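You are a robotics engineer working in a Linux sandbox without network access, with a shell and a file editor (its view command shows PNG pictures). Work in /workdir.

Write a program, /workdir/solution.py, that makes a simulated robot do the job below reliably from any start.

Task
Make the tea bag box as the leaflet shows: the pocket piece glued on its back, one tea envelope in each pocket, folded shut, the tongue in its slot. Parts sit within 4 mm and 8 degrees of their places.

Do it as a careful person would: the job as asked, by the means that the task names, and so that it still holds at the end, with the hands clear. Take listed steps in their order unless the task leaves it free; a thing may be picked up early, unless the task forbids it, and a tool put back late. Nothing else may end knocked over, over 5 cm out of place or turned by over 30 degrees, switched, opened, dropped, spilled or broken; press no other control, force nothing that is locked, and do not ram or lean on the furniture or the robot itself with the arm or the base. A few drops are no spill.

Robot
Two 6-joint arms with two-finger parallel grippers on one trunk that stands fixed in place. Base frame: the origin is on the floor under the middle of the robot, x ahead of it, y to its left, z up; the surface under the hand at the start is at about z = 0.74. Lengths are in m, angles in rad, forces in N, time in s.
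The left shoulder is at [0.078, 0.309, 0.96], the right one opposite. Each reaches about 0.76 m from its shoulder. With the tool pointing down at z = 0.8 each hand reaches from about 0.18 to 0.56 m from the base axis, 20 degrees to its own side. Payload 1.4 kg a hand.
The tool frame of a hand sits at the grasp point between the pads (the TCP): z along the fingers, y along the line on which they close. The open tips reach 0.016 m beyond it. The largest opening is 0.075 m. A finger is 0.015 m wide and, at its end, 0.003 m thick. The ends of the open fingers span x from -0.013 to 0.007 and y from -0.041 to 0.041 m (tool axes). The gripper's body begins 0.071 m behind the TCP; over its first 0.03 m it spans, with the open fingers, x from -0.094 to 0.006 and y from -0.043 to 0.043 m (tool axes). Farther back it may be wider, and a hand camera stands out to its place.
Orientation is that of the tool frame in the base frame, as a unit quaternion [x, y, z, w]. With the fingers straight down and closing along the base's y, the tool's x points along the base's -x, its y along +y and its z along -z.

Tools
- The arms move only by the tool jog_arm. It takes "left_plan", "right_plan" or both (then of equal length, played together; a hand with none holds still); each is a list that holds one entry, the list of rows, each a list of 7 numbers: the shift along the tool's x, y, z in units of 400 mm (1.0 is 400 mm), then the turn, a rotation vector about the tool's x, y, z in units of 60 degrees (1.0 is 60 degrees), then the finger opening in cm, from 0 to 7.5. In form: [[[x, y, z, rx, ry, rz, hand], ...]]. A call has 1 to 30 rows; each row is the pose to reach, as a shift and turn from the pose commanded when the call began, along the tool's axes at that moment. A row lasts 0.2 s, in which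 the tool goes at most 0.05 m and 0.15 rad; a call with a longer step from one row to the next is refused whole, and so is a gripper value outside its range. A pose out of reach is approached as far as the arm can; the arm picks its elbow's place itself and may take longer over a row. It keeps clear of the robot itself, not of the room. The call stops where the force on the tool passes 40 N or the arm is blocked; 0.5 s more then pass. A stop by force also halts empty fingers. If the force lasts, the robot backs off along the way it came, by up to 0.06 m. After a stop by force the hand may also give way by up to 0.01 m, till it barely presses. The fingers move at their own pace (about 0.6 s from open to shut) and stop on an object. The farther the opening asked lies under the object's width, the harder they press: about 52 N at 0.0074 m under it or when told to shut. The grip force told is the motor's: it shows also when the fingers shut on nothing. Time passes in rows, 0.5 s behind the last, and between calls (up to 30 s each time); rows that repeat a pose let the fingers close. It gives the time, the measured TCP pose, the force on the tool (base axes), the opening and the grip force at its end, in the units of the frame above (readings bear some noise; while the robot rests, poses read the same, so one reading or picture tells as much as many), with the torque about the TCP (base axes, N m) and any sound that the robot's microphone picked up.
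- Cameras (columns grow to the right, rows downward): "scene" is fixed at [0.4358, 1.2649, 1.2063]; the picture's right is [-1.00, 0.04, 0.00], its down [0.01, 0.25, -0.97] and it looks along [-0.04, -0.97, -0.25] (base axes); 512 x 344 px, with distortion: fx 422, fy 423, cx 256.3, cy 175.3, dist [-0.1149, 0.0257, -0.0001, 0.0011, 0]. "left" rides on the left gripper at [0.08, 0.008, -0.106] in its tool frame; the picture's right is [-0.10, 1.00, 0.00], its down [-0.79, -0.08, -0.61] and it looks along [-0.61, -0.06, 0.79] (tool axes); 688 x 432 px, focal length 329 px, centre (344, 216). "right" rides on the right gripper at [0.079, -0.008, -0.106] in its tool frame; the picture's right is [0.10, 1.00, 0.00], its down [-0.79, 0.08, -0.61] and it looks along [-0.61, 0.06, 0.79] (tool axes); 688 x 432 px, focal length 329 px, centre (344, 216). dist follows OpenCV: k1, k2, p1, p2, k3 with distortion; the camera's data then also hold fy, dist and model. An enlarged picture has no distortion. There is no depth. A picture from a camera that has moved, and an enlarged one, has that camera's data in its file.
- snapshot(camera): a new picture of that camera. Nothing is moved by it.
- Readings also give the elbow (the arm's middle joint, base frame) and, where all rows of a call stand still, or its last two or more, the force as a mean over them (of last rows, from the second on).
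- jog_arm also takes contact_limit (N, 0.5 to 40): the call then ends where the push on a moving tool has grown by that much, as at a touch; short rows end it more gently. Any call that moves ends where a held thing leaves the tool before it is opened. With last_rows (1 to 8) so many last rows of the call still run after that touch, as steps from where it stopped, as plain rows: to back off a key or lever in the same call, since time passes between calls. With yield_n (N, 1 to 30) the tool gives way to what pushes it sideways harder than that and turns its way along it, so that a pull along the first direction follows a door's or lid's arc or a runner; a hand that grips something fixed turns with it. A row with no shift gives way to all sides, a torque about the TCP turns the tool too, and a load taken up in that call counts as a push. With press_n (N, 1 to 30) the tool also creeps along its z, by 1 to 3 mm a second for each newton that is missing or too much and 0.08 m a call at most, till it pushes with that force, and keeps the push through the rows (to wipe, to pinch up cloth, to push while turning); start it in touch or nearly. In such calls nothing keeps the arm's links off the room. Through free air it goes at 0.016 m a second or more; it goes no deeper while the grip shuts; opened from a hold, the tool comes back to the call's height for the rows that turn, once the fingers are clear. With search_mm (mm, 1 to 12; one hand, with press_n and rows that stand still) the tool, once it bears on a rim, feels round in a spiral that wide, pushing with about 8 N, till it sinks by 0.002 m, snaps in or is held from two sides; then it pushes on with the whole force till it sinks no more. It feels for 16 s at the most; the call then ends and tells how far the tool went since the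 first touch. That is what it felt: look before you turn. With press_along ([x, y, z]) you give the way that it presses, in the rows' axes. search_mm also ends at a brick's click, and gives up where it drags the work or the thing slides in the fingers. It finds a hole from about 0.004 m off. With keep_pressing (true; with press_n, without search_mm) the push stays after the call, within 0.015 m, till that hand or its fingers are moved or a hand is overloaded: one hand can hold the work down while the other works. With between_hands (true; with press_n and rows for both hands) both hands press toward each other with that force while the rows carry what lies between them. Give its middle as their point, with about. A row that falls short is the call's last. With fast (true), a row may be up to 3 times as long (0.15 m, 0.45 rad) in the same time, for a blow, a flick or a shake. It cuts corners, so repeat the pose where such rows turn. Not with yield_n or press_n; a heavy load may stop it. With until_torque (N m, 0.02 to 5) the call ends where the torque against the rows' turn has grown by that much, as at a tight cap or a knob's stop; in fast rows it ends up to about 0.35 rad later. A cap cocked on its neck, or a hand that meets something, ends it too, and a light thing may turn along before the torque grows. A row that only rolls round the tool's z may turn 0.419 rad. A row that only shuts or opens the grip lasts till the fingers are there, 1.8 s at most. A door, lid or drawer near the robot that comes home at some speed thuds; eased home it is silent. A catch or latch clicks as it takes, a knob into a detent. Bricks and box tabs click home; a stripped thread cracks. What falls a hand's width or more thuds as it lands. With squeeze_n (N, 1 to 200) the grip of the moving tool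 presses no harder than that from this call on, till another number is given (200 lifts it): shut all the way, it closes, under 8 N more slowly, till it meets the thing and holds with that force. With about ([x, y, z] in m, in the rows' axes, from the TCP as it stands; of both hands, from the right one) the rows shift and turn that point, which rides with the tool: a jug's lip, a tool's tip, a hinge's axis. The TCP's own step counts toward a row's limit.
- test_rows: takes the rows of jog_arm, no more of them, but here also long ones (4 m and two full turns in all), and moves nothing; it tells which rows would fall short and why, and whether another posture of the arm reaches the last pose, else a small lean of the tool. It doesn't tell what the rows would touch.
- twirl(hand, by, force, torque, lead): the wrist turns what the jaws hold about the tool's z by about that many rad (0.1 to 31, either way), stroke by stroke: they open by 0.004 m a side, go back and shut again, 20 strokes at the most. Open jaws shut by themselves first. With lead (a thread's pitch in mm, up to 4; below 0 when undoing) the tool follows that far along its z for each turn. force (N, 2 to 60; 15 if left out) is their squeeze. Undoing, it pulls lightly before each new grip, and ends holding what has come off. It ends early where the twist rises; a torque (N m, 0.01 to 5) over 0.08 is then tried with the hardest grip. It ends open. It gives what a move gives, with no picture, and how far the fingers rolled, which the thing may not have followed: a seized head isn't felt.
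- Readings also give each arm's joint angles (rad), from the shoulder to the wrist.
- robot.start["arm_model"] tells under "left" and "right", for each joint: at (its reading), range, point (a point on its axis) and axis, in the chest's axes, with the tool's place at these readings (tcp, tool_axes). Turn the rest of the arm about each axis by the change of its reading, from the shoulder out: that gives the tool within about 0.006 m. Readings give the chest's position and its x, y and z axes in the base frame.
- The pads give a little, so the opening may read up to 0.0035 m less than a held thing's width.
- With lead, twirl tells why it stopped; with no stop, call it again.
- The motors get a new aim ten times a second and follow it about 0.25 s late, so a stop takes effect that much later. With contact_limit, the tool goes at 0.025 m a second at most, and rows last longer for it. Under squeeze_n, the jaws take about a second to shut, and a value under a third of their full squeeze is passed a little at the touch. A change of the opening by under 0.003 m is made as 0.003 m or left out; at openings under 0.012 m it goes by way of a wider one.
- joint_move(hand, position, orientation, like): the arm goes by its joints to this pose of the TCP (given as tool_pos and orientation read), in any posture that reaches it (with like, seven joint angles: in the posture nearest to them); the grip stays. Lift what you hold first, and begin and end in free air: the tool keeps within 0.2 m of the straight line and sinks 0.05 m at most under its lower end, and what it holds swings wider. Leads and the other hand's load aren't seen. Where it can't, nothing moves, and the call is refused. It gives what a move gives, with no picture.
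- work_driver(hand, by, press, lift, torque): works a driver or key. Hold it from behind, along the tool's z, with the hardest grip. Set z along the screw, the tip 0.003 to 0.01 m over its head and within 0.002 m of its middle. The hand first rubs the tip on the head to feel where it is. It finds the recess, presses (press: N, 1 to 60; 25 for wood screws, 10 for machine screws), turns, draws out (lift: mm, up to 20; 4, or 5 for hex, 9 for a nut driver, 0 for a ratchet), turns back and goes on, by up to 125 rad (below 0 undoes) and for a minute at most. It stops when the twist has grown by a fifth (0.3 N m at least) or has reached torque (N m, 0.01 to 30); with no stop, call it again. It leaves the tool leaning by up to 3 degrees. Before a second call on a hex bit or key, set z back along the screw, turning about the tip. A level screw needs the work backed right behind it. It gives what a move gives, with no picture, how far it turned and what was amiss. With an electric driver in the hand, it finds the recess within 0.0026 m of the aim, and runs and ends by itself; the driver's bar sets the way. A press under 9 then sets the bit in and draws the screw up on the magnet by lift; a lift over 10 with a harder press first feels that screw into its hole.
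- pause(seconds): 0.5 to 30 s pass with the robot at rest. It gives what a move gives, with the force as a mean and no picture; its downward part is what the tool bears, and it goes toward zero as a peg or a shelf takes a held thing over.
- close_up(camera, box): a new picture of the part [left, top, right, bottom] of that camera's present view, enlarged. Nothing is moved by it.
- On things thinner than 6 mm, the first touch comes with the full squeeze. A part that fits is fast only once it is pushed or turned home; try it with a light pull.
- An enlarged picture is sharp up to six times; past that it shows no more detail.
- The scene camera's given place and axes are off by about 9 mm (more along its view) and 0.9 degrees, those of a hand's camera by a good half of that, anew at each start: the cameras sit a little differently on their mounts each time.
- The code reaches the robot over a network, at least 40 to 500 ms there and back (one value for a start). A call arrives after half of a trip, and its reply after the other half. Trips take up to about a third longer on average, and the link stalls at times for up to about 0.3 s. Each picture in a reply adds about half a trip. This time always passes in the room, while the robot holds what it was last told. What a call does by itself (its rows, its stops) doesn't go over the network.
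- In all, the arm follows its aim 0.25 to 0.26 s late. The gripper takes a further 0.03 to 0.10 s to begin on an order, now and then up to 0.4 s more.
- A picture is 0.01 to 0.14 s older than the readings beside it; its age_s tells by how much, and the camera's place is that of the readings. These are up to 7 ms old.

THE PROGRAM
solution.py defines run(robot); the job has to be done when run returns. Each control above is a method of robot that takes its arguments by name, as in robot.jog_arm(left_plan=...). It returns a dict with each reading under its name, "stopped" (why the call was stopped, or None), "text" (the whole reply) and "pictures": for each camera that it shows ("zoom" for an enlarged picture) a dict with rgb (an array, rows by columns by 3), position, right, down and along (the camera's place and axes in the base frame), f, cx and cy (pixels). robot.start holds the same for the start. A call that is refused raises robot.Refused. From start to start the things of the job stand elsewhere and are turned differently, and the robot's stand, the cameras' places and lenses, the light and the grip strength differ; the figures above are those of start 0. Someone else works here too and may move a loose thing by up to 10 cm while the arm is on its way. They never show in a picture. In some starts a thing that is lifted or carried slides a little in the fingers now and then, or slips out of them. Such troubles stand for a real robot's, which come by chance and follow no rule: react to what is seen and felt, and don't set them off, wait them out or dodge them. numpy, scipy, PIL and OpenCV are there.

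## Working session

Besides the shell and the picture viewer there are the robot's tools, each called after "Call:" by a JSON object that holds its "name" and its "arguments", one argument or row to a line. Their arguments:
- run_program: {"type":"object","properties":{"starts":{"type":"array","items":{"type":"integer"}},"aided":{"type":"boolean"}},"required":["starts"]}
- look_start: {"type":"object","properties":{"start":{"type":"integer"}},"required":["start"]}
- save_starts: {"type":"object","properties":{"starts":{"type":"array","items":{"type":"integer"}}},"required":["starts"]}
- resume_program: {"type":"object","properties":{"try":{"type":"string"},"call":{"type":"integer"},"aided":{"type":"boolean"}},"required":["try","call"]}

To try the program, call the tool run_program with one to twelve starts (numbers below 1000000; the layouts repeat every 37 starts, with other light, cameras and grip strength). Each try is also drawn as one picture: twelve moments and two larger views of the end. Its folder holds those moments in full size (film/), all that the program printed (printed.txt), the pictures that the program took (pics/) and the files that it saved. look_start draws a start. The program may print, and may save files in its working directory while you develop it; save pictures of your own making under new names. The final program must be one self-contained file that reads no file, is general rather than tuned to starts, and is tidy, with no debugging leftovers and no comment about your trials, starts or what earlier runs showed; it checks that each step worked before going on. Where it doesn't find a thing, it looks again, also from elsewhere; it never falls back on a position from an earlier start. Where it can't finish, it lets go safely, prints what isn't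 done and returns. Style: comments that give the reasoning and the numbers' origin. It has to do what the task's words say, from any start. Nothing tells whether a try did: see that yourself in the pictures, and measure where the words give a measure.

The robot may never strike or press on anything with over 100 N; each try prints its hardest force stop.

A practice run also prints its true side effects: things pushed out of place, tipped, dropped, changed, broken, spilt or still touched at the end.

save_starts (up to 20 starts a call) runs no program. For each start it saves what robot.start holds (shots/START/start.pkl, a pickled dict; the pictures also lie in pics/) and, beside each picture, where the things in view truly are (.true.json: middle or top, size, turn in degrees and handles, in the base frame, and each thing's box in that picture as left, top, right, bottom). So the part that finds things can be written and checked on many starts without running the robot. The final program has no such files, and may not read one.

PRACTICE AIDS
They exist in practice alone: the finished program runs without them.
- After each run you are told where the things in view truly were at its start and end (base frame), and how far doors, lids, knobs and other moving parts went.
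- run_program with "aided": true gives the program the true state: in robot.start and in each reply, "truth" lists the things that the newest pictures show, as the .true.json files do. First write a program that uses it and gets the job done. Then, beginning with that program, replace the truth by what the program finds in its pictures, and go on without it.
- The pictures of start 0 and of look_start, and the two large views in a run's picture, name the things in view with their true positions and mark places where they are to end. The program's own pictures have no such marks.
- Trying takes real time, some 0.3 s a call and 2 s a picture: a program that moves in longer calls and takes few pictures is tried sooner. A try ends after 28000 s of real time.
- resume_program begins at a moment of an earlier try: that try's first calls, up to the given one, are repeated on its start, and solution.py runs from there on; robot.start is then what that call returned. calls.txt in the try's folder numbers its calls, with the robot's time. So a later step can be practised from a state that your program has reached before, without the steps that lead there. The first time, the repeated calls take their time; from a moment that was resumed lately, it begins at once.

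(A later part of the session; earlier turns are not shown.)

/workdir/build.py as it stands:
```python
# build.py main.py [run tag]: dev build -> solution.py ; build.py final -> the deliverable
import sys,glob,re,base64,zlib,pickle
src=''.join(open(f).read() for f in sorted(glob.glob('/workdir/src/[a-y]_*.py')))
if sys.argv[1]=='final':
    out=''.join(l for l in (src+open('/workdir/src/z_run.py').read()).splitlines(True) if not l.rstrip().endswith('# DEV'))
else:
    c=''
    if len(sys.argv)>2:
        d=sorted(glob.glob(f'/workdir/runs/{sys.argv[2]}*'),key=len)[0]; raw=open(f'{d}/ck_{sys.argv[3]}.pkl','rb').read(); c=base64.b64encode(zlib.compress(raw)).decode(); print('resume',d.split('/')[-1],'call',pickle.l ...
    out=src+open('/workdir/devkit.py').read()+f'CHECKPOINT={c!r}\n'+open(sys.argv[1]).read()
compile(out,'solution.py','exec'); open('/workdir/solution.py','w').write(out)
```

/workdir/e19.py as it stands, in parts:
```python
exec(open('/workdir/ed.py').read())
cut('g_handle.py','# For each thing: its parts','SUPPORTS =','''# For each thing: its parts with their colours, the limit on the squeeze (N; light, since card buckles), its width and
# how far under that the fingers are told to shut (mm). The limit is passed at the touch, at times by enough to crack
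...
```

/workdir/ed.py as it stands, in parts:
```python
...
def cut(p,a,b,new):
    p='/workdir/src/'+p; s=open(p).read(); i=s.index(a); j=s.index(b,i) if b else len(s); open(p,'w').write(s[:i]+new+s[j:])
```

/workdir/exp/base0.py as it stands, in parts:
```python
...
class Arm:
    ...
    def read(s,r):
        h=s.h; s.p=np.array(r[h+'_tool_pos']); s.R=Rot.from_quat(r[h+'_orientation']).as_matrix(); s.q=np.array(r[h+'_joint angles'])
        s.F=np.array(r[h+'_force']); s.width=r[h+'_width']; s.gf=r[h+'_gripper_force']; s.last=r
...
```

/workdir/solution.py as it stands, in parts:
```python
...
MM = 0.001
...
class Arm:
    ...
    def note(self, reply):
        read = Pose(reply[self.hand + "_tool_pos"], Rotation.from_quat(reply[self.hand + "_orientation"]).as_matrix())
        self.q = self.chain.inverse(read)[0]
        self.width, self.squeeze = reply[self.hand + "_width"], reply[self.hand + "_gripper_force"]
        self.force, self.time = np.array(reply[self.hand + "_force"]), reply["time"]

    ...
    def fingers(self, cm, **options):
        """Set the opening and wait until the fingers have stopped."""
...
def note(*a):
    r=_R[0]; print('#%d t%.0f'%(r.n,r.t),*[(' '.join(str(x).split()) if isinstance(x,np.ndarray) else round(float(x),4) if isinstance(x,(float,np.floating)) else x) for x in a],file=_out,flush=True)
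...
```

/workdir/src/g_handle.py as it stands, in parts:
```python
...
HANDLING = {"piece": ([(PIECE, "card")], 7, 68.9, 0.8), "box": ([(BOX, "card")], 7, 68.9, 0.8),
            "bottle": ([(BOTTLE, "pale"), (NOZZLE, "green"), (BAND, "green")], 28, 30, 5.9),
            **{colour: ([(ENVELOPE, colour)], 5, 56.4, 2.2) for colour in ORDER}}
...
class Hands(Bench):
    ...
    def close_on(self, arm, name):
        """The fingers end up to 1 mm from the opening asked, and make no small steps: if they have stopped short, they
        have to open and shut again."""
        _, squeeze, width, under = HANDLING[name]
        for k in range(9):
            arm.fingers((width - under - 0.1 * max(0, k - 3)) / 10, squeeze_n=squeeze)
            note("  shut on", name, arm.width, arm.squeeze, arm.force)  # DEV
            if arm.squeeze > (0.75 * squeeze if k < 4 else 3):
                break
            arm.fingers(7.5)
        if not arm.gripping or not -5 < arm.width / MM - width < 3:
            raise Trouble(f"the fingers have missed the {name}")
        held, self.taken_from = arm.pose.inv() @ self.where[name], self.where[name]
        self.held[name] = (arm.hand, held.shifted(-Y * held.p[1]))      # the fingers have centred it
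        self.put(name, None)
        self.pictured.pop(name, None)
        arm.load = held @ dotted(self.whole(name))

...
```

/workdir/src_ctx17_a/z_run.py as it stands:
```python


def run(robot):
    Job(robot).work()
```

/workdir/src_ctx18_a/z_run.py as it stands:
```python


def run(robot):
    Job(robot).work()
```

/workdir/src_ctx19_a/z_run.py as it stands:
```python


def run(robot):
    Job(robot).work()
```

```bash
cd /workdir && cat src/f_survey.py
```

```text
# ------------------------------------------------------------------------------------------------
# Finding the things, and calibrating the arms on the flat blank.
# ------------------------------------------------------------------------------------------------
UPRIGHT = about(Y, 90)          # x down, and z (the inside, or the label) level
BOARD_TOP = TABLE + 0.008
# How each thing can stand or lie: its shape and its pose, apart from its place and heading.
STANCES = {
    "box": [(BLANK, Pose(Z * (TABLE + CARD * MM)))],
    "piece": [(PIECE, Pose(Z * (BOARD_TOP + 0.0445), UPRIGHT)), (PIECE, Pose(Z * TABLE))],
    "bottle": [(HOLSTERED, Pose(Z * (BOARD_TOP + 0.012)))],
    "hole": [(HOLE, Pose(Z * (BOARD_TOP + 0.012)))],
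    **{colour: [(RACKED, Pose(Z * (BOARD_TOP + 0.034), UPRIGHT)), (ENVELOPE, Pose(Z * (TABLE + 0.0025)))]
       for colour in ORDER}}
COLOURS = {"box": "card", "piece": "card", "bottle": "pale", "hole": "dark", **{colour: colour for colour in ORDER}}


BLANK_ENDS = [np.array([(u, v, 0) for v in range(-30, 31, 10)]) * MM for u in (-116, FRONT_END)]
BLANK_MARKS = np.array([(u, v, 0) for u in (-116, 25, FRONT_END) for v in (-40, 40)]) * MM


def facing(point, R, distance):
    """The pose with these axes at which the hand's camera has the point at some distance, in the
    upper middle of its picture (22 degrees off the fingers' line), where the fingers hide nothing."""
    return Pose(point - R @ (vec(80, 0, -106) + distance * np.array([-0.375, 0, 0.927])), R)


class Bench:
    """The two arms, the room, and where each thing was last seen."""

    def __init__(self, robot):
        self.robot = robot
        self.arms = {hand: Arm(robot, hand) for hand in ("left", "right")}
        self.left, self.right = self.arms["left"], self.arms["right"]
        self.room = Room(self.arms)
        self.where = {}
        self.angles = FLAT.copy()       # the creases' angles, degrees
        self.glued = False
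        self.edge = None                # the x of the table's near edge

    def stance(self, name, pose):
        """The shape that a thing shows in a pose, and the pose set exactly upright or flat."""
        shape, stance = max(STANCES[name], key=lambda entry: entry[1].R[2] @ pose.R[2])
        return shape, Pose((*pose.p[:2], stance.p[2]), about(Z, heading(pose.R[:, 1]) - 90) @ stance.R)

    def model(self, name, pose):
        """The shape that a thing shows in a pose, and its points."""
        if name == "box":
            shape = BOX if self.glued else BLANK
            return shape, shape.folded(self.angles)
        shape = self.stance(name, pose)[0]
        return shape, shape.points

    def put(self, name, pose):
        """Note where a thing is; None if it is in a hand or has become part of the box."""
        if name in ORDER and pose is not None and pose.R[0, 2] > 0.5:
            pose = pose @ Pose(R=about(X, 180))         # in the rack, the labels face the robot
        self.where[name] = pose
        self.room.blocks.pop(name, None)
        if pose is not None:
            self.room.blocks[name] = block(pose, self.model(name, pose)[1])

    def screened(self, view):
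        """A view with the other arm left out."""
        other = self.room.other(view.arm)
        corners = np.array([(x, y, z) for x in (-1, 1) for y in (-1, 1) for z in (-1, 1)]) * 0.85
        for ball in other.balls(other.q)[0]:
            view.hide(ball[:3] + corners * ball[3])
        near = np.sign((other.pose.inv() @ view.camera.p)[1])
        for side in (near,) if len(other.load) else (1, -1):      # the far finger is behind what the hand holds
            view.hide(other.pose @ finger_points(side, other.width), None, 4)
        return view

    def look(self, arm):
        return self.screened(arm.look())

    def enlarge(self, view, points, camera=None):
        """A close-up of some points of a view, at most six times enlarged."""
        size, pixels = np.array(view.hidden.shape[::-1]), view.pixels(points, camera)
        half = size / 2 * np.clip(np.max((np.ptp(pixels, axis=0) + 16) / size), 1 / 6, 1)
        middle = np.clip((pixels.min(0) + pixels.max(0)) / 2, half, size - half)
        reply = self.robot.close_up(camera=view.arm.hand, box=[int(n) for n in np.r_[middle - half, middle + half]])
        return self.screened(View(view.arm, reply["pictures"]["zoom"], view))

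    def park(self, arm):
        """Up and to the arm's own side, with the fingers down."""
        self.room.travel(arm, Pose((0.26, np.sign(arm.chain.base[1]) * 0.39, 0.98), pointing(0, 10)))

    def plausible(self, name, p):
        """Whether a thing can be at p. At first the glue board is on the blank's left and the rack on
        its right; later nothing is behind the leaflet's foot, whose drawings would pass for parts."""
        if "far side" in self.room.blocks:
            return 0.15 < p[0] < self.room.blocks["far side"][0].p[0] - self.room.blocks["far side"][1][0] - 0.04 and abs(p[1]) < 0.6
        if name == "box" or "box" not in self.where:
            return name == "box" and 0.2 < p[0] < 0.65 and abs(p[1]) < 0.28
        dx, dy = (p - self.where["box"].p)[:2]
        if name == "bottle":
            return "piece" in self.where and 0.06 < np.linalg.norm((p - self.where["piece"].p)[:2]) < 0.25 and -0.1 < dx < 0.2 and 0.14 < dy < 0.42
        return abs(dx) < 0.2 and 0.13 < (dy if name == "piece" else -dy) < 0.42

    def spot(self, view, name, stances=None):
        """(score, pose) of the best match for a thing anywhere in a picture; the score is 0 if none."""
        colour, best = COLOURS[name], (0.0, None)
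        mask = view.mask(colour)
        if name == "box" or name in ORDER:             # white labels and the flap's white lining
            mask |= view.mask("white") & cv2.dilate(mask, np.ones((15, 15), np.uint8))
        for _, stance in stances or STANCES[name]:
            shape, points = self.model(name, stance)
            turns = [0] if name in ("bottle", "hole") else range(0, 180 if name in ORDER else 360, 10)
            tried = []
            for overlap, pose in search(view, shape, points, mask, [stance], turns, lambda p: self.plausible(name, p)):
                if overlap < 0.4 or len(tried) == 4:
                    break
                if any(np.linalg.norm(pose.minus(p) * (20, 20, 20, 1, 1, 1)) < 0.6 for p in tried):
                    continue
                tried.append(pose)
                pose, share = locate([view], shape, colour, pose, ROUGHLY_ON_TABLE, points=points)
                if name != "box" or self.right_way_round(view, pose):
                    score = share * min(1, overlap / 0.7) * min(1, 0.2 + view.shown(pose @ points))
                    best = max(best, (score, pose), key=lambda entry: entry[0])
        return best

    def right_way_round(self, view, pose):
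        """The blank's two ends look much alike in outline, but the flap's inside is mostly white."""
        lining = np.array([(u, v, 0) for u in range(-110, -90, 2) for v in range(-30, 31, 2)]) * MM
        lining = pose @ panel_frames(self.angles)[FLAP + 1] @ lining
        white = sample(view.mask("white"), view.pixels(lining), 0).mean()
        return white > 0.2 * max(view.shown(lining), 0.4) or (self.glued and view.shown(lining) < 0.4)

    def survey_poses(self, arm):
        """Views of the whole table from high up, the likeliest first."""
        side = np.sign(arm.chain.base[1])
        return [Pose((x, side * y, z), pointing(side * yaw, pitch)) for x, y, z, yaw, pitch in (
            (0.28, 0.17, 0.98, 0, 0), (0.34, 0.27, 1.0, 0, 10), (0.25, 0.26, 1.0, -40, -5),
            (0.36, 0.15, 1.0, 35, 5), (0.4, 0.2, 1.02, -20, 20))]

    def find(self, names, arms, untouched=False):
        """Look over the table until each of the named things has been seen well, and then closely at doubtful matches."""
        best = {name: (0.0, None) for name in names}

        def examine(view):
            for name in [name for name in names if best[name][0] < 0.85]:
                best[name] = max(best[name], self.spot(view, name, STANCES[name][:1] if untouched else None), key=lambda entry: entry[0])
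                note("  spot", view.arm.hand, name, *best[name])  # DEV
                if best[name][0] > 0.3:
                    self.put(name, best[name][1])

        for k, arm in itertools.product(range(5), arms):
            if any(score < 0.7 for score, _ in best.values()):
                with contextlib.suppress(Trouble):
                    self.room.travel(arm, self.survey_poses(arm)[k])
                    examine(self.look(arm))
        for name, arm in itertools.product(names, arms):
            if 0.3 < best[name][0] < 0.6:
                with contextlib.suppress(Trouble):
                    examine(self.close_look(arm, name))
        for name, (score, _) in best.items():
            if score <= 0.45:
                raise Trouble(f"the {name} is not to be seen")

    def sight(self, view, name):
        """Bring a thing's pose up to date from a picture; returns how far it was from where it was thought."""
        def fitted(near, spread=ON_TABLE):
            shape, points = self.model(name, near)
            pose, share = locate([view], shape, COLOURS[name], self.stance(name, near)[1], spread, points=points)
            if name == "bottle":        # its pale outline is lost in shade and before the leaflet; its green band is not
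                share += locate([view], BAND, "green", Pose(pose.p, about(Z, heading(pose.p - view.camera.p))), UNMOVED, FINE)[1] / 3
            return pose, share

        before = self.where[name]
        pose, share = fitted(before)
        for u in (-30, 30, -60, 60) if name == "box" else ():
            if share < 0.9:             # its long sides fit even if it has been moved along them
                other, fits = fitted(before @ Pose(vec(u, 0, 0)))
                if fits > share + 0.1:
                    pose, share = other, fits
        if np.linalg.norm(pose.p - before.p) < 0.008 and share > 0.5:
            # It has not been moved, so what this picture leaves open is to stay as it was.
            pose, share = max((pose, share - 0.1), fitted(before, UNMOVED), key=lambda entry: entry[1])
        elif share < 0.7:
            score, found = self.spot(view, name)
            if score > max(share, 0.5):
                pose, share = fitted(found)
        note("  sight", name, share, pose, pose.minus(before)[:3] / MM)  # DEV
        if share < 0.5:
            raise Trouble(f"the {name} is not where it was")
        self.put(name, pose)
        points = self.model(name, pose)[1]
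        return np.linalg.norm(self.where[name] @ points - before @ points, axis=1).mean()

    def close_look(self, arm, name):
        """A picture of a thing from close by."""
        points = self.where[name] @ self.model(name, self.where[name])[1]
        middle, beside = (points.min(0) + points.max(0)) / 2, self.room.beside(arm)
        ahead = heading(middle - arm.chain.base)
        poses = [facing(middle, pointing(ahead + yaw, pitch), distance)
                 for distance in (0.24, 0.28) for yaw in (0, -30, 30, -60, 60) for pitch in (10, 25, 40)]
        self.room.travel(arm, first_good(poses, lambda p: self.room.ease(arm, [p], beside=beside) / 1.5, f"look at the {name}"))
        return self.look(arm)

    def find_bottle(self):
        """The bottle is pale and hard to pick out from afar, so it is first looked at where it should be."""
        self.put("bottle", self.where["bottle"] or self.where["hole"])
        try:
            self.sight(self.close_look(self.left, "bottle"), "bottle")
        except Trouble:
            self.find(["bottle"], [self.left])

    def survey(self):
        """Raise the hands, find the blank, calibrate on it, and then find everything else."""
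        for arm in self.arms.values():
            arm.opening = 7.5
            arm.go(arm.pose.shifted(Z * np.clip(0.95 - arm.pose.p[2], 0.001, 0.15)))
        self.find(["box"], [self.left, self.right])
        # Until they have been seen, the things on the boards are given all the space they can be in.
        x, y, _ = self.where["box"].p
        self.room.blocks.update({"left side": block(Pose(), [(0.2, y + 0.11, 0.7), (1.0, 0.8, 0.87)]),
                                 "right side": block(Pose(), [(0.2, y - 0.11, 0.7), (1.0, -0.8, 0.82)]),
                                 "middle": block(Pose(), [(0.2, -0.8, 0.7), (1.0, 0.8, 0.76)]),
                                 "leaflet": block(Pose((x + 0.17, y, TABLE), about(Y, 25)), [(0, -0.4, 0), (0.3, 0.4, 0.3)])})
        self.calibrate()
        self.find(["piece"], [self.left], True)
        self.put("bottle", Pose((*(self.where["piece"] @ vec(0, 0, -124.6))[:2], BOARD_TOP + 0.012)))      # behind the piece
        self.find_bottle()
        self.find(ORDER, [self.right], True)
        del self.room.blocks["right side"], self.room.blocks["middle"]
        self.note_boards()

    def note_boards(self):
        """The boards (300 x 120 mm) lie under their things. The leaflet's stand (420 mm wide, leaning
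        back) and the tea things are behind and beside them; all of that space is left alone."""
        where, blocks = self.where, self.room.blocks
        bottle, far, near = where["bottle"].p, where["green"].p, where["yellow"].p
        glue = Pose((*bottle[:2], TABLE), about(Z, heading(bottle - where["piece"] @ vec(0, 0, 18))))
        rack = Pose((*(far + near)[:2] / 2, TABLE), about(Z, heading(far - near)))
        blocks["holder"] = block(glue, [vec(-22, -22, 0), vec(22, 22, 50)])
        glue = glue @ Pose(vec(-85, 0, 0))
        blocks["glue board"], blocks["rack"] = block(glue, BOARD.points), block(rack, BOARD.points)
        for u in (-90, 0, 90):
            blocks[f"bars {u}"] = block(rack, [vec(u - 10, -36, 0), vec(u + 10, 36, 26)])
        x, y = (glue.p + rack.p)[:2] / 2
        blocks["leaflet"] = block(Pose((x + 0.17, y - 0.07, TABLE), about(Y, 25)), [(0, -0.25, 0), (0.3, 0.25, 0.3)])
        blocks["far side"] = block(Pose(), [(x + 0.23, -0.7, 0.7), (1.0, 0.8, 0.9)])
        blocks["left side"] = block(Pose(), [(0.2, glue.p[1] + 0.13, 0.7), (1.0, 0.8, 0.80)])

    def views_of_blank(self, arm, count):
        """[(view, the pixels of the blank's marks)], in postures that differ as much as they can. Both ends of
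        the blank have to show, and the first view leaves the widest margin round it."""
        beside, view, found, taken = self.room.beside(arm), self.look(arm), [], []
        for k in range(count + 4):
            if k < 2:
                blank, margin = self.where["box"], 18 if k else 45
                corners = blank @ (np.array([(u, v, 0) for u in (-124 - margin, 173 + margin)
                                             for v in (-40 - margin, 0, 40 + margin)]) * MM)
                poses = [facing(blank @ vec(u, v, 0), pointing(yaw, pitch, roll), distance) for u, v, yaw, pitch, roll, distance
                         in np.random.default_rng(0).uniform((-50, -40, -150, -45, -50, 0.19), (100, 40, 150, 50, 50, 0.35), (2500, 6))]
                # From behind x = 0.18 the plate under the arms would be in the way.
                poses = [p for p in poses if (p @ arm.mount()).p[0] > 0.18 and arm.room(p) > 0.15]
                shown = np.array([view.shown(corners, p @ arm.mount()) for p in poses])
                poses = [(s, p) for s, p in zip(shown, poses)
                         if s > 0.6 and self.room.ease(arm, [p], beside=beside) > 1.5]
                if not poses:
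                    raise Trouble(f"the {arm.hand} hand has no room to look at the blank")
                shown, joints = np.array([s for s, _ in poses]), np.array([arm.joints_for(p) for _, p in poses])
            if taken:
                apart = np.linalg.norm((joints[:, None] - taken) * (2, 1.5, 1.5, 1, 1, 0.5), axis=2).min(1)
                choice = np.argmax(apart * shown ** 3)
            else:
                choice = np.argmax(shown - 0.2 * np.array([p.R[2, 2] for _, p in poses]))
            taken.append(joints[choice])
            try:
                self.room.travel(arm, poses[choice][1])
            except Trouble:
                continue
            view = self.look(arm)
            score, pose = self.spot(view, "box")
            if score > 0.5:
                pose, share = locate([view], BLANK, "card", pose, (0.02, 0.02, 0.02, 0.05, 0.05, 0.1))
                if k == 0:
                    self.put("box", self.stance("box", pose)[1])
                if share > 0.8 and min(view.shown(pose @ end) for end in BLANK_ENDS) > 0.4:
                    found.append((view, pose))
            note("  view", arm.hand, len(poses), shown[choice], score, pose, len(found))  # DEV
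            if len(found) == count:
                break
        ahead = sum((pose.R[:, 0] for _, pose in found), np.zeros(3))       # a match may be the wrong way round, but most are not
        found = [(view, pose) for view, pose in found if pose.R[:, 0] @ ahead > 0]
        if len(found) < count - 3:
            raise Trouble("the blank is not where it was seen")
        self.put("box", self.stance("box", found[0][1])[1])
        return [(view, view.pixels(pose @ BLANK_MARKS)) for view, pose in found]

    def fit_errors(self, seen):
        """Fit both arms' errors and the blank's place to the blank's corners in many pictures, and to
        the fingertips, which show how the cameras sit on the hands."""
        blank, n = self.where["box"], len(ERROR_SPREAD)
        part = {self.left: slice(0, n), self.right: slice(n, 2 * n)}
        tips = [(views[0], fingertips(views)) for views in ([view for view, _ in seen if view.arm is arm] for arm in part)]
        spread = np.r_[ERROR_SPREAD, ERROR_SPREAD, 0.03, 0.03, 0.1]

        def blank_at(x):
            return Pose((*(blank.p[:2] + x[-3:-1]), TABLE + CARD * MM), about(Z, blank.yaw + np.degrees(x[-1])))

        def misses(x):
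            """In units of their scatter: 1 px for the corners, since the joints have play."""
            result = [view.pixels(blank_at(x) @ BLANK_MARKS, view.arm.camera(view.q, x[part[view.arm]])) - pixels
                      for view, pixels in seen]
            for view, pixels in tips:
                a, b = view.pixels([apex(-1, view.opening), apex(1, view.opening)], view.arm.mount(x[part[view.arm]])) - pixels
                result.append(np.r_[(a + b) / 0.3, (a - b) / 0.5])
            return result

        x = np.zeros(len(spread))
        for loss in ("linear", "soft_l1"):
            x = spread * least_squares(lambda s: np.concatenate([m.ravel() for m in misses(s * spread)] + [s]),
                                       x / spread, loss=loss, f_scale=2, max_nfev=6).x
        scatter = [np.sqrt(np.mean(m ** 2)) for m in misses(x)[:len(seen)]]
        note("calibrated", blank_at(x), np.percentile(scatter, (50, 80, 100)), *misses(x)[len(seen):])  # DEV
        if np.percentile(scatter, 85) > 3:
            raise Trouble("the pictures of the blank do not agree")
        for arm in part:
            arm.error = x[part[arm]]
            arm.goal = arm.tool(arm.command - arm.trim)
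            note("  ", arm.hand, np.degrees(arm.error[:6]), arm.error[6:11] / MM, arm.error[11:14] / MM, np.degrees(arm.error[14:17]), arm.error[17:] / MM)  # DEV
        self.put("box", blank_at(x))

    def find_edge(self, views):
        """The table's near edge runs along y, and the floor beyond it is darker and less red than the wood."""
        xs = np.arange(0.1, 0.45, 0.002)
        points = np.stack(np.meshgrid(xs, np.arange(-0.3, 0.3, 0.01), TABLE, indexing="ij"), -1).reshape(-1, 3)
        rise, count = 0, 100
        for view in views:
            red = np.where(view.hidden, np.nan, np.clip(view.colours[..., 0] - view.colours[..., 2], -0.7, -0.1))
            red = sample(red, view.pixels(points), np.nan).reshape(len(xs), -1)
            rise, count = rise + np.nansum(red[4:] - red[:-4], 1), count + np.isfinite(red[4:] + red[:-4]).sum(1)
        self.edge = xs[2 + np.argmax(rise / count)]
        note("  edge", self.edge, np.sort(rise / count)[[-1, -12]])  # DEV

    def calibrate(self):
        seen = []
        for arm in (self.right, self.left):
            self.park(self.room.other(arm))
            seen += self.views_of_blank(arm, 12)
        self.fit_errors(seen)
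        self.find_edge([view for view, _ in seen])
```

```bash
cd /workdir && cp -r src src_ctx20_a && cat > e20.py <<'EOF'
exec(open('/workdir/ed.py').read())
cut('g_handle.py', '''        """The fingers end up to 1 mm from the opening asked''', '''        if not arm.gripping or not -5''', '''        """The fingers end up to 1 mm from the opening asked, and make no small steps: if they have stopped short, they
        have to open and shut again. Card may have given by a few mm, so they go on from wherever they felt nothing."""
        _, squeeze, width, under = HANDLING[name]
        at_most = width
        for k in range(16):
            arm.fingers((at_most - under) / 10, squeeze_n=squeeze)
            note("  shut on", name, at_most, arm.width, arm.squeeze, arm.force)  # DEV
            if arm.squeeze > (0.75 * squeeze if k < 2 else 3) or arm.width / MM < width - 5:
                break
            at_most = min(at_most - 0.1 * (k > 2), arm.width / MM + (0.2 if arm.squeeze < 1 else 2))
            arm.fingers(7.5)
''')
EOF
cat ed.py; python3 e20.py && sed -n '/def close_on/,/def marks/p' src/g_handle.py && python3 build.py final && wc solution.py && grep -n "DEV\|note(" solution.py | head
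```

```text
def sub(p,old,new,cnt=1):
    p='/workdir/src/'+p; s=open(p).read(); assert old in s,(p,old); open(p,'w').write(s.replace(old,new,cnt))
def cut(p,a,b,new):
    p='/workdir/src/'+p; s=open(p).read(); i=s.index(a); j=s.index(b,i) if b else len(s); open(p,'w').write(s[:i]+new+s[j:])
    def close_on(self, arm, name):
        """The fingers end up to 1 mm from the opening asked, and make no small steps: if they have stopped short, they
        have to open and shut again. Card may have given by a few mm, so they go on from wherever they felt nothing."""
        _, squeeze, width, under = HANDLING[name]
        at_most = width
        for k in range(16):
            arm.fingers((at_most - under) / 10, squeeze_n=squeeze)
            note("  shut on", name, at_most, arm.width, arm.squeeze, arm.force)  # DEV
            if arm.squeeze > (0.75 * squeeze if k < 2 else 3) or arm.width / MM < width - 5:
                break
            at_most = min(at_most - 0.1 * (k > 2), arm.width / MM + (0.2 if arm.squeeze < 1 else 2))
            arm.fingers(7.5)
        if not arm.gripping or not -5 < arm.width / MM - width < 3:
            raise Trouble(f"the fingers have missed the {name}")
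        held, self.taken_from = arm.pose.inv() @ self.where[name], self.where[name]
        self.held[name] = (arm.hand, held.shifted(-Y * held.p[1]))      # the fingers have centred it
        self.put(name, None)
        self.pictured.pop(name, None)
        arm.load = held @ dotted(self.whole(name))

    def marks(self, name):
  2486  17326 136711 solution.py
638:        self.note(robot.start)
648:    def note(self, reply):
723:            self.note(reply)
811:            self.note(self.robot.pause(seconds=0.5))
```

Call:
{"name": "run_program", "arguments": {
  "starts": [83,74]
}}

```text
start 83: the program ran to its end; ended at 1342 s after 1106 calls; force stops 0; side effects: none; picture: runs/116_start83/film.png
truly, at the start (base frame, m): tea bag box middle [0.388, -0.107, 0.741], turned -68.0 degrees; pleated pocket piece middle [0.327, 0.202, 0.792], turned -71.0 degrees; tea envelope middle [0.475, -0.322, 0.782], turned -82.0 degrees; tea envelope middle [0.296, -0.346, 0.782], turned -82.0 degrees; tea envelope middle [0.386, -0.334, 0.782], turned -82.0 degrees; glue board middle [0.381, 0.22, 0.765], turned -71.0 degrees; craft glue middle [0.462, 0.247, 0.814], turned -71.0 degrees; sachet board middle [0.386, -0.334, 0.753], turned -82.0 degrees; linen tray middle [0.575, 0.465, 0.76], turned -90.0 degrees; tea towel middle [0.576, 0.467, 0.761], its own corners [[0.457, 0.538, 0.747], [0.457, 0.382, 0.759], [0.693, 0.396, 0.747], [0.693, 0.537, 0.747]], 32% lying open; tea bag box bottom middle [0.327, -0.131, 0.741], turned to 0.0 degrees (shut 90.0, open 0.0); tea bag box top middle [0.449, -0.082, 0.741], turned to 0.0 degrees (shut 90.0, open 0.0); tea bag box front middle [0.268, -0.155, 0.741], turned to 0.0 degrees (shut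 90.0, open 0.0); tea bag box flap middle [0.481, -0.069, 0.741], turned to 0.0 degrees (shut 90.0, open 0.0); tea bag box tongue middle [0.499, -0.062, 0.741], turned to 0.0 degrees (shut 90.0, open 0.0)
truly, at the end (base frame, m): tea bag box middle [0.373, -0.112, 0.741], turned -70.0 degrees; pleated pocket piece middle [0.373, -0.112, 0.759], turned -70.0 degrees; tea envelope middle [0.475, -0.322, 0.782], turned -82.0 degrees; tea envelope middle [0.296, -0.346, 0.782], turned -82.0 degrees; tea envelope middle [0.386, -0.334, 0.782], turned -82.0 degrees; sachet board middle [0.386, -0.334, 0.753], turned -82.0 degrees; craft glue middle [0.462, 0.247, 0.814], turned -70.0 degrees; glue board middle [0.381, 0.22, 0.765], turned -71.0 degrees; tea bag box front middle [0.252, -0.156, 0.741], turned to -0.0 degrees (shut 90.0, open 0.0); tea bag box bottom middle [0.312, -0.134, 0.741], turned to 0.0 degrees (shut 90.0, open 0.0); tea towel middle [0.576, 0.467, 0.761], its own corners [[0.457, 0.538, 0.747], [0.457, 0.382, 0.759], [0.693, 0.396, 0.747], [0.693, 0.537, 0.747]], 32% lying open; linen tray middle [0.575, 0.465, 0.76], turned -90.0 degrees; tea bag box top middle [0.435, -0.089, 0.741], turned to 0.1 degrees (shut 90.0, open 0.0); tea bag box flap middle [0.468, -0.077, 0.741], turned to -0.0 degrees (shut 90.0, open 0.0)
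truly, parts that move: tea bag box bottom turns from 90 (shut) to 0 (open) degrees: 0 at the start, 0 to 0 on the way, 0 at the end; tea bag box top turns from 90 (shut) to 0 (open) degrees: 0 at the start, 0 to 0.1 on the way, 0.1 at the end; tea bag box front turns from 90 (shut) to 0 (open) degrees: 0 at the start, 0 to 0 on the way, -0 at the end; tea bag box flap turns from 90 (shut) to 0 (open) degrees: 0 at the start, 0 to 0 on the way, -0 at the end; tea bag box tongue turns from 90 (shut) to 0 (open) degrees: 0 at the start, 0 to 0 on the way, -0 at the end
Trying to set the pocket piece on the back: the fingers have missed the piece.
Trying to set the pocket piece on the back: the glue has dried.
Trying to set the pocket piece on the back: the fingers have missed the piece.
Trying to set the pocket piece on the back: the fingers have missed the box.
Trying to set the pocket piece on the back: the fingers have missed the box.
Not done: set the pocket piece on the back; put the green envelope in; put the yellow envelope in; put the purple envelope in; slide the envelopes home; fold the box shut.

start 74: the program ran to its end; ended at 1619 s after 1077 calls; force stops 0; side effects: none; picture: runs/116_start74/film.png
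truly, at the start (base frame, m): tea bag box middle [0.435, 0.03, 0.741], turned 63.0 degrees; pleated pocket piece middle [0.379, 0.334, 0.792], turned -93.0 degrees; tea envelope middle [0.486, -0.25, 0.782], turned -110.0 degrees; tea envelope middle [0.318, -0.187, 0.782], turned -110.0 degrees; tea envelope middle [0.402, -0.218, 0.782], turned -110.0 degrees; sachet board middle [0.402, -0.218, 0.753], turned -110.0 degrees; craft glue middle [0.521, 0.326, 0.814], turned -93.0 degrees; glue board middle [0.436, 0.331, 0.765], turned -93.0 degrees; tea bag box bottom middle [0.493, 0.001, 0.741], turned to 0.0 degrees (shut 90.0, open 0.0); tea bag box top middle [0.376, 0.06, 0.741], turned to 0.0 degrees (shut 90.0, open 0.0); tea bag box front middle [0.549, -0.028, 0.741], turned to 0.0 degrees (shut 90.0, open 0.0); tea bag box flap middle [0.345, 0.075, 0.741], turned to 0.0 degrees (shut 90.0, open 0.0); tea bag box tongue middle [0.327, 0.084, 0.741], turned to 0.0 degrees (shut 90.0, open 0.0); tea towel middle [0.576, 0.567, 0.761], its own corners [[0.457, 0.638, 0.747], [0.457, 0.482, 0.759], [0.693, 0.496, 0.747], [0.693, 0.637, 0.747]], 32% lying open; linen tray middle [0.575, 0.565, 0.76], turned -90.0 degrees
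truly, at the end (base frame, m): tea bag box middle [0.359, 0.052, 0.741], turned -167.0 degrees; pleated pocket piece middle [0.358, 0.052, 0.759], turned -167.0 degrees; tea envelope middle [0.356, 0.06, 0.763], turned -167.0 degrees; glue board middle [0.436, 0.331, 0.765], turned -93.0 degrees; craft glue middle [0.522, 0.325, 0.814], turned -95.0 degrees; sachet board middle [0.402, -0.218, 0.753], turned -110.0 degrees; tea bag box bottom middle [0.348, 0.096, 0.76], turned to 91.5 degrees (shut 90.0, open 0.0); tea bag box front middle [0.358, 0.053, 0.778], turned to 89.2 degrees (shut 90.0, open 0.0); tea bag box tongue middle [0.363, 0.035, 0.775], turned to 91.1 degrees (shut 90.0, open 0.0); tea towel middle [0.576, 0.567, 0.761], its own corners [[0.457, 0.638, 0.747], [0.457, 0.482, 0.759], [0.693, 0.496, 0.747], [0.693, 0.637, 0.747]], 32% lying open; tea bag box flap middle [0.366, 0.02, 0.78], turned to 94.8 degrees (shut 90.0, open 0.0); linen tray middle [0.575, 0.565, 0.76], turned -90.0 degrees; tea bag box top middle [0.369, 0.006, 0.761], turned to 87.5 degrees (shut 90.0, open 0.0)
truly, parts that move: tea bag box bottom turns from 90 (shut) to 0 (open) degrees: 0 at the start, 0 to 91.6 on the way, 91.5 at the end; tea bag box top turns from 90 (shut) to 0 (open) degrees: 0 at the start, 0 to 91.4 on the way, 87.5 at the end; tea bag box front turns from 90 (shut) to 0 (open) degrees: 0 at the start, 0 to 89.3 on the way, 89.2 at the end; tea bag box flap turns from 90 (shut) to 0 (open) degrees: 0 at the start, -1 to 94.9 on the way, 94.8 at the end; tea bag box tongue turns from 90 (shut) to 0 (open) degrees: 0 at the start, 0 to 164.6 on the way, 91.1 at the end
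Trying to slide the envelopes home: the purple envelope has not slid home.
The box is made.
```

```bash
cd /workdir && ls runs/116_start83 | head; sed -n '185,215p' runs/116_start83/calls.txt | cut -c1-260; cat src/d_arm.py
```

```text
calls.txt
film
film.png
pics
printed.txt
solution.py
185 273.2 s pause
186 274.4 s pause
187 274.6 s snapshot
188 277.8 s jog_arm
189 279.1 s jog_arm
190 281.0 s jog_arm
191 282.2 s pause
192 283.3 s pause
193 283.5 s snapshot
194 287.8 s jog_arm
195 289.0 s pause
196 289.1 s snapshot
197 290.6 s jog_arm
198 291.8 s pause
199 292.0 s snapshot
200 293.2 s jog_arm
201 294.1 s jog_arm
202 295.0 s jog_arm
203 295.9 s jog_arm
204 296.8 s jog_arm
205 297.9 s pause
206 298.1 s snapshot
207 299.4 s jog_arm
208 300.4 s jog_arm
209 301.5 s jog_arm
210 304.4 s jog_arm
211 305.5 s jog_arm
212 306.6 s jog_arm
213 307.6 s jog_arm
214 308.7 s jog_arm
215 309.8 s jog_arm


# ------------------------------------------------------------------------------------------------
# The arms. The readings come from the motors, so the true pose is modelled: an offset in each joint,
# a shift and tilt of the arm's foot, a shift and turn of the camera on its mount, a shift of the hand.
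# Bench.calibrate finds these numbers; all poses outside this class are true poses.
# ------------------------------------------------------------------------------------------------
class Trouble(Exception):
    """A step has not worked, or cannot be done as things stand."""


ERROR_SPREAD = np.r_[0.01, [0.04] * 5, [0.008] * 3, [0.015] * 2, [0.005] * 3, [0.008] * 3, 0.0015, 0.0015, 0.004]
# The joints give under the hand's weight, by so many rad for each metre of its lever (measured).
GIVE = np.array([0, 0.017, 0.014, 0.08, 0.09, 0])
FRICTION = 2.5      # N; in free air the upward force reads up to so much, from the joints' friction
# Balls (x, y, z, radius in mm, tool frame) that cover the hand's body, its motor and its camera.
HAND_BALLS = np.array([(x, y, -82, 27) for x in (-70, -44, -16) for y in (-26, 26)]
                      + [(-44, 0, z, 36) for z in (-115, -145, -175)]
                      + [(80, 0, -106, 25), (50, 0, -116, 14), (20, 0, -124, 14)]) * MM

FINGER_BALLS = np.array([(x, 0.8 * r, z, r) for x, z, r in (
    (-3, 11, 4), (-3, -5, 8), (-22, -8, 8), (-5, -30, 12), (-42, -30, 12), (-5, -50, 14), (-75, -52, 14))]) * MM


class Arm:
    clicks = 0          # how many have been heard
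    refused = False     # whether the robot cut the last move short to keep clear of itself

    def __init__(self, robot, hand):
        self.robot, self.hand, self.chain = robot, hand, Chain(robot.start, hand)
        self.error = np.zeros(len(ERROR_SPREAD))
        self.note(robot.start)
        picture = robot.start["pictures"][hand]
        axes = Rotation.from_matrix(np.transpose([picture["right"], picture["down"], picture["along"]])).as_matrix()
        self.given_mount = self.chain.forward(self.q).inv() @ Pose(picture["position"], axes)
        self.command = self.q           # the joint angles of the pose last commanded
        self.trim = np.zeros(6)         # what has to be commanded on top to arrive, in the joints
        self.goal = self.pose
        self.opening = 7.5 if self.width > 0.07 else 100 * self.width       # as commanded, cm
        self.load = np.zeros((0, 3))    # points of the held thing, in the tool's frame

    def note(self, reply):
        read = Pose(reply[self.hand + "_tool_pos"], Rotation.from_quat(reply[self.hand + "_orientation"]).as_matrix())
        self.q = self.chain.inverse(read)[0]
        self.width, self.squeeze = reply[self.hand + "_width"], reply[self.hand + "_gripper_force"]
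        self.force, self.time = np.array(reply[self.hand + "_force"]), reply["time"]

    def offsets(self, q, error):
        """True minus read joint angles."""
        tool, points, axes = self.chain.forward(q, True)
        lever = tool @ vec(-35, 0, -95) - points
        return error[:6] + GIVE * (lever[:, 0] * axes[:, 1] - lever[:, 1] * axes[:, 0])

    def foot(self, error):
        R = turn(np.r_[error[9:11], 0])
        return Pose(self.chain.base - R @ self.chain.base + error[6:9], R)

    def tool(self, q, error=None):
        error = self.error if error is None else error
        return self.foot(error) @ self.chain.forward(q + self.offsets(q, error)) @ Pose(error[17:])

    def mount(self, error=None):
        return self.given_mount.nudged((self.error if error is None else error)[11:17])

    def camera(self, q, error=None):
        return self.tool(q, error) @ self.mount(error)

    @property
    def pose(self):
        return self.tool(self.q)

    @property
    def gripping(self):
        return self.squeeze > 1.5 and self.width > 0.002

    def joints_for(self, pose):
        """The readings at which the tool truly has this pose."""
        q, room = self.chain.inverse(self.foot(self.error).inv() @ pose @ Pose(-self.error[17:]))
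        if room < -0.1 or self.room(pose) < -0.01:
            raise Trouble(f"the {self.hand} hand cannot reach {pose}")
        return q - self.offsets(q, self.error)

    def room(self, pose):
        """How far (rad) the pose is from the end of the arm's range, whichever way it is read. The robot also keeps the
        camera 94 mm from the arm's first axis, or less above the shoulder (measured): 5 mm of that count as 0.1 rad."""
        q, room = self.chain.inverse(self.foot(self.error).inv() @ pose @ Pose(-self.error[17:]))
        spare = np.linalg.norm((pose @ self.given_mount.p - self.chain.base)[:2]) - 0.094
        if spare < 0.05 and room > -0.1:
            camera = self.chain.forward(q - self.offsets(q, self.error)) @ self.given_mount.p
            spare = np.linalg.norm((camera - self.chain.base)[:2]) - 0.094 + 0.4 * max(0, camera[2] - self.chain.shoulder[1])
        q = q - self.error[:6]
        return min(room, np.min(q - self.chain.limits[:, 0]), np.min(self.chain.limits[:, 1] - q), 20 * spare)

    def balls(self, q, opening=None):
        """Balls (x, y, z, radius) at these joint angles: those of the hand's body and the forearm,
        and those of the fingers and their load."""
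        tool, points, _ = self.chain.forward(q + self.error[:6], True)
        tool, points = self.foot(self.error) @ tool @ Pose(self.error[17:]), self.foot(self.error) @ points
        half = (self.width if opening is None else opening) / 2
        fingers = np.r_[FINGER_BALLS + (0, half, 0, 0), (FINGER_BALLS + (0, half, 0, 0)) * (1, -1, 1, 1),
                        np.c_[self.load, np.zeros(len(self.load))]]
        links = [(*points[4], 0.042), (*points[3], 0.045)] + [
            (*(points[3] + (points[2] - points[3]) * s), 0.036) for s in (0.25, 0.5, 0.75, 1)]
        return np.r_[np.c_[tool @ HAND_BALLS[:, :3], HAND_BALLS[:, 3]], links], np.c_[tool @ fingers[:, :3], fingers[:, 3]]

    def bulk(self):
        return np.concatenate(self.balls(self.q))

    def play(self, path, **options):
        """Command these joint angles, one a row. False if the call was stopped or fell short."""
        for first in range(0, len(path), 30):
            origin, part = self.chain.forward(self.command).inv(), path[first:first + 30]
            steps = [origin @ self.chain.forward(q) for q in part]
            rows = [[*map(float, step.p / 0.4), *map(float, rotvec(step.R) / np.radians(60)), float(self.opening)]
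                    for step in steps]
            reply = self.robot.jog_arm(**{self.hand + "_plan": [rows]}, **options)
            self.note(reply)
            self.clicks += "heard: click" in reply["text"]
            self.refused = "out of reach" in reply["text"]
            if reply["stopped"] or self.refused:
                self.command, self.goal = self.q, self.pose
                return False
            self.command = part[-1]
        return True

    def through(self, joints, step=0.03, **options):
        """Pass through these joint readings, in rows of at most step and 0.12 rad (the limit is 0.15)."""
        path, low, high = [self.command], self.chain.limits[:, 0] + 0.005, self.chain.limits[:, 1] - 0.005
        for q in joints:
            a, b = path[-1], np.clip(q + self.trim, low, high)
            poses = [self.chain.forward(a + (b - a) * s) for s in np.linspace(0, 1, 6)]
            moves = np.array([n.minus(p) for p, n in zip(poses, poses[1:])]) * 5
            rows = int(max(np.linalg.norm(moves[:, :3], axis=1).max() / step,
                           np.linalg.norm(moves[:, 3:], axis=1).max() / 0.12)) + 1
            path += [a + (b - a) * (i + 1) / rows for i in range(rows)]
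        self.goal = self.tool(joints[-1])
        return self.play(path[1:], **options)

    def go(self, *poses, step=0.02, **options):
        """Straight lines from the last goal through these poses. False if the call was stopped."""
        joints, at = [], self.goal
        for pose in poses:
            d = pose.minus(at)
            count = int(max(np.linalg.norm(d[:3]) / step, np.linalg.norm(d[3:]) / 0.1) * 1.05) + 1
            joints += [self.joints_for(at.nudged(d * (i + 1) / count)) for i in range(count)]
            at = pose
        done = self.through(joints, step * 1.5, **options)
        if done:
            self.goal = poses[-1]
        return done

    def settle(self, within=0.0005, tries=5):
        """The joints' friction leaves the tool off its goal: add what is missing to the command."""
        goal = self.goal
        for _ in range(tries):
            miss = goal.minus(self.pose)
            if np.linalg.norm(miss[:3]) < within and np.linalg.norm(miss[3:]) < within * 20:
                break
            self.trim = np.clip(self.trim + 0.8 * (self.joints_for(goal) - self.q), -0.025, 0.025)
            if not self.go(goal):
                break

    def alight(self, pose):
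        """Come down to a pose from 10 mm above it, with every joint on the move. The friction then leaves the
        tool off by much the same each time, so that a few repeats bring it to within some tenths of a mm."""
        q = self.joints_for(pose)
        above = self.joints_for(pose.shifted(Z * 0.01)) - q
        above = np.where(above > -0.003, np.maximum(above, 0.015), np.minimum(above, -0.015))
        self.play([q + self.trim + above * s for s in (0.5, 1, 1, 0.75, 0.5, 0.25, 0, 0)])
        self.rest()
        self.goal, self.trim = pose, np.clip(self.trim + 0.4 * (q - self.q), -0.025, 0.025)

    def creep(self, *poses, step=0.006):
        """Along straight lines in short calls, each of which makes up for the lag of the one before."""
        for pose in poses:
            start, d = self.goal, pose.minus(self.goal)
            count = int(max(np.linalg.norm(d[:3]) / step, np.linalg.norm(d[3:]) / (10 * step))) + 1
            for i in range(count):
                self.trim = np.clip(self.trim + 0.5 * (self.joints_for(self.goal) - self.q), -0.03, 0.03)
                if not self.go(start.nudged(d * (i + 1) / count), step=step / 2):
                    raise Trouble(f"the {self.hand} hand was stopped")

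    def press(self, force, reach):
        """Step down until the tool pushes with this force; False if nothing is met within reach.
        The push lasts until the next move."""
        start = self.pose.p[2]
        while self.force[2] < force + FRICTION and start - self.pose.p[2] < reach and start - self.goal.p[2] < reach + 0.02:
            self.go(self.goal.shifted(Z * -0.0015))
        self.goal = Pose((*self.goal.p[:2], self.pose.p[2]), self.goal.R)
        return self.force[2] >= force + FRICTION

    def fingers(self, cm, **options):
        """Set the opening and wait until the fingers have stopped."""
        self.opening = cm
        for _ in range(8):
            before = self.width
            self.play([self.command] * 2, **options)
            if abs(self.width - before) < 0.0003 if self.squeeze > 1.5 else abs(self.width - cm / 100) < 0.0012:
                break

    def rest(self):
        """The arm creeps on for a second or so after a move: wait until it stands."""
        for _ in range(6):
            before = self.q
            self.note(self.robot.pause(seconds=0.5))
            if np.abs(self.q - before).max() < 0.002:
                break

    def look(self):
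        """A picture; it is older than its readings, so the arm has to be at rest."""
        self.rest()
        return View(self, self.robot.snapshot(camera=self.hand)["pictures"][self.hand])
```

```bash
cd /workdir && sed -n '48,80p' runs/115_start83/out.txt | cut -c1-220; grep -n "shut on piece\|shut on box" runs/*_start9/out.txt runs/*_start46/out.txt | cut -c1-140 | tail -20; sed -n '206,300p' runs/116_start83/calls.txt | awk '{printf "%s:%s:%s  ", $1,$2,substr($4,1,3)}'; cat m1.py; cat build.py
```

```text
#134 t217   spot right purple 0.7164 ([ 392.9 -332.8  778.8] mm, [-6.  89.   5.8] deg)
#138 t222   spot right green 0.6 ([ 482.2 -319.   780.5] mm, [-7.  89.8  7.5] deg)
#138 t222   spot right purple 0.7164 ([ 392.9 -332.8  778.8] mm, [-6.  89.   5.8] deg)
#138 t222 DONE find the things box=[ 388. -107.  741.]/-68.0/0 piece=[327. 202. 792.]/-71.0/90 envelope=[ 475. -322.  782.]/-82.0/90 envelope=[ 386. -334.  782.]/-82.0/90 glue=[462. 247. 814.]/-71.0/0
#138 t222 == checkpoint s1
#138 t222   ease fetch the blank 4.1655
#142 t230   sight box 0.9977 ([ 393.9 -105.2  741. ] mm, [  -0.2    0.3 -158.5] deg) [-0.03 0.4 -0.55]
#167 t254   ease look at the box 2.4932
#171 t257   sight box 0.997 ([394.1 -89.8 740.9] mm, [  -0.1    0.1 -157.8] deg) [-2.98 -8.26 -0.63]
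#173 t263   ease take the piece 1.2415
#177 t268   sight piece 0.9337 ([352.6 212.6 791.7] mm, [ 116.5   19.9 -117.2] deg) [-0.91 1.56 5.31]
#186 t276   sight piece 0.9541 ([352.6 212.4 792.2] mm, [ 116.3   20.4 -116.8] deg) [ 0.01 -0.17 0.49]
#191 t282   shut on piece 0.0686 0.1 [ 0.2 -0.6 0.1]
#193 t285   shut on piece 0.0687 0.1 [-0.1 -0.2 0.5]
#195 t287   shut on piece 0.0678 0.1 [ 0.5 -0.3 -0.4]
#197 t290   shut on piece 0.0678 0.0 [ 0. -0.2 0.3]
#199 t292   shut on piece 0.0687 0.1 [-0.8 -0.7 -0.2]
#201 t295   shut on piece 0.0685 0.0 [0.5 0.1 0.2]
#203 t298   shut on piece 0.0685 0.0 [-0.2 0.8 -0.6]
#205 t300   shut on piece 0.0675 0.0 [ 0.4 -0.2 0.3]
#207 t303   shut on piece 0.0675 0.1 [ 0.4 -0.2 -0.1]
#208 t304 TROUBLE lay the pocket piece ready the fingers have missed the piece box=[389. -90. 741.]/-67.0/0 piece=[327. 201. 792.]/-71.0/90 envelope=[ 475. -322.  782.]/-82.0/90 envelope=[ 386. -334.  782.]/-82.0/90 glue
#220 t319   spot left box 0.9321 ([394.8 -86.8 742.5] mm, [   0.3    0.5 -157.4] deg)
#220 t319   spot left piece 0.8559 ([357.9 211.  779.9] mm, [ 115.1   17.7 -119.1] deg)
#223 t326   ease take the piece 1.2983
#226 t329   sight piece 0.7386 ([360.2 213.3 789.4] mm, [ 117.1   19.4 -117. ] deg) [2.33 2.29 9.54]
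#234 t337   sight piece 0.7234 ([351.6 213.6 792.3] mm, [ 116.3   20.4 -116.5] deg) [-8.62 0.34 2.9 ]
#242 t344   sight piece 0.6701 ([352.2 212.  792.5] mm, [ 116.7   19.8 -116.9] deg) [ 0.57 -1.63 0.2 ]
#250 t351   sight piece 0.7344 ([359.6 214.4 790.5] mm, [ 116.1   20.9 -116.3] deg) [ 7.39 2.45 -2.02]
#254 t355   sight piece 0.6904 ([360.3 214.8 790.3] mm, [ 116.1   20.8 -116.3] deg) [ 0.72 0.4 -0.28]
#259 t361   shut on piece 0.0687 0.0 [-1.5 0.8 0.2]
#261 t363   shut on piece 0.0687 0.1 [0.6 0.8 0.3]
#263 t366   shut on piece 0.0678 0.0 [ 0. 0.9 -0.1]
runs/027_start9/out.txt:50:#139 t199   shut on piece 0.0676 7.2 [-1.8 1.9 0.3]
runs/028_start9/out.txt:30:#297 t364   shut on piece 0.0676 8.5 [ 0.3 -0.5 1.3]
runs/083_start9/out.txt:55:#213 t280   shut on piece 0.0676 9.6 [0.8 0. 1.1]
runs/083_start9/out.txt:99:#407 t480   shut on piece 0.0676 9.1 [-0.1 0.9 1.1]
runs/083_start9/out.txt:135:#548 t636   shut on piece 0.0676 10.1 [-2.5 1.4 2.1]
runs/083_start9/out.txt:170:#670 t751   shut on box 0.0676 7.9 [ 0.1 -1.7 2.9]
runs/097_start9/out.txt:54:#189 t262   shut on piece 0.0676 8.1 [ 1.1 -1.3 1.7]
runs/097_start9/out.txt:104:#348 t437   shut on piece 0.0676 7.8 [0. 0.4 0.3]
runs/097_start9/out.txt:135:#467 t550   shut on box 0.0676 8.5 [-0.9 0.1 2. ]
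runs/097_start9/out.txt:247:#827 t954   shut on box 0.0676 10.8 [-0.5 -0.9 -0.3]
runs/102_start46/out.txt:50:#175 t233   shut on piece 0.0679 9.0 [-1.1 1.3 -0.5]
runs/102_start46/out.txt:96:#299 t368   shut on piece 0.0679 8.7 [-2. 1.3 1.1]
runs/102_start46/out.txt:118:#383 t452   shut on box 0.0675 10.6 [-0.7 -0.3 2.3]
runs/102_start46/out.txt:218:#704 t806   shut on box 0.0679 8.7 [0.9 0.1 0.6]
206:298.1:sna  207:299.4:jog  208:300.4:jog  209:301.5:jog  210:304.4:jog  211:305.5:jog  212:306.6:jog  213:307.6:jog  214:308.7:jog  215:309.8:jog  216:310.9:jog  217:312.1:pau  218:312.2:sna  219:315.6:jog  220:316.7:pau  221:316.9:sna  222:318.2:jog  223:319.3:jog  224:320.3:jog  225:321.2:jog  226:322.1:jog  227:323.0:jog  228:323.8:jog  229:324.7:jog  230:325.6:jog  231:326.8:pau  232:327.0:sna  233:328.0:jog  234:329.2:pau  235:329.4:sna  236:330.4:jog  237:331.6:pau  238:331.8:sna  239:332.8:jog  240:334.0:pau  241:334.2:sna  242:336.2:jog  243:337.1:jog  244:338.0:jog  245:340.1:jog  246:341.0:jog  247:342.9:jog  248:343.7:jog  249:345.6:jog  250:346.5:jog  251:347.4:jog  252:348.2:jog  253:350.4:jog  254:351.2:jog  255:352.1:jog  256:353.2:jog  257:354.4:pau  258:355.5:pau  259:355.7:sna  260:357.2:jog  261:358.5:jog  262:359.4:jog  263:360.5:pau  264:361.7:pau  265:361.9:sna  266:362.9:jog  267:364.1:pau  268:364.3:sna  269:365.3:jog  270:366.5:pau  271:367.7:pau  272:367.8:sna  273:369.9:jog  274:370.8:jog  275:371.6:jog  276:373.7:jog  277:374.6:jog  278:376.5:jog  279:378.5:jog  280:380.4:jog  281:381.3:jog  282:382.4:jog  283:386.0:jog  284:386.9:jog  285:387.7:jog  286:388.6:jog  287:389.5:jog  288:390.4:jog  289:391.6:pau  290:392.8:pau  291:393.0:sna  292:394.2:jog  293:395.3:jog  294:396.4:jog  295:397.5:jog  296:398.6:jog  297:399.5:jog  298:400.4:jog  299:401.3:jog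  300:402.2:jog  def main(job):
    job.work()
# build.py main.py [run tag]: dev build -> solution.py ; build.py final -> the deliverable
import sys,glob,re,base64,zlib,pickle
src=''.join(open(f).read() for f in sorted(glob.glob('/workdir/src/[a-y]_*.py')))
if sys.argv[1]=='final':
    out=''.join(l for l in (src+open('/workdir/src/z_run.py').read()).splitlines(True) if not l.rstrip().endswith('# DEV'))
else:
    c=''
    if len(sys.argv)>2:
        d=sorted(glob.glob(f'/workdir/runs/{sys.argv[2]}*'),key=len)[0]; raw=open(f'{d}/ck_{sys.argv[3]}.pkl','rb').read(); c=base64.b64encode(zlib.compress(raw)).decode(); print('resume',d.split('/')[-1],'call',pickle.loads(raw)['n'])
    out=src+open('/workdir/devkit.py').read()+f'CHECKPOINT={c!r}\n'+open(sys.argv[1]).read()
compile(out,'solution.py','exec'); open('/workdir/solution.py','w').write(out)
```

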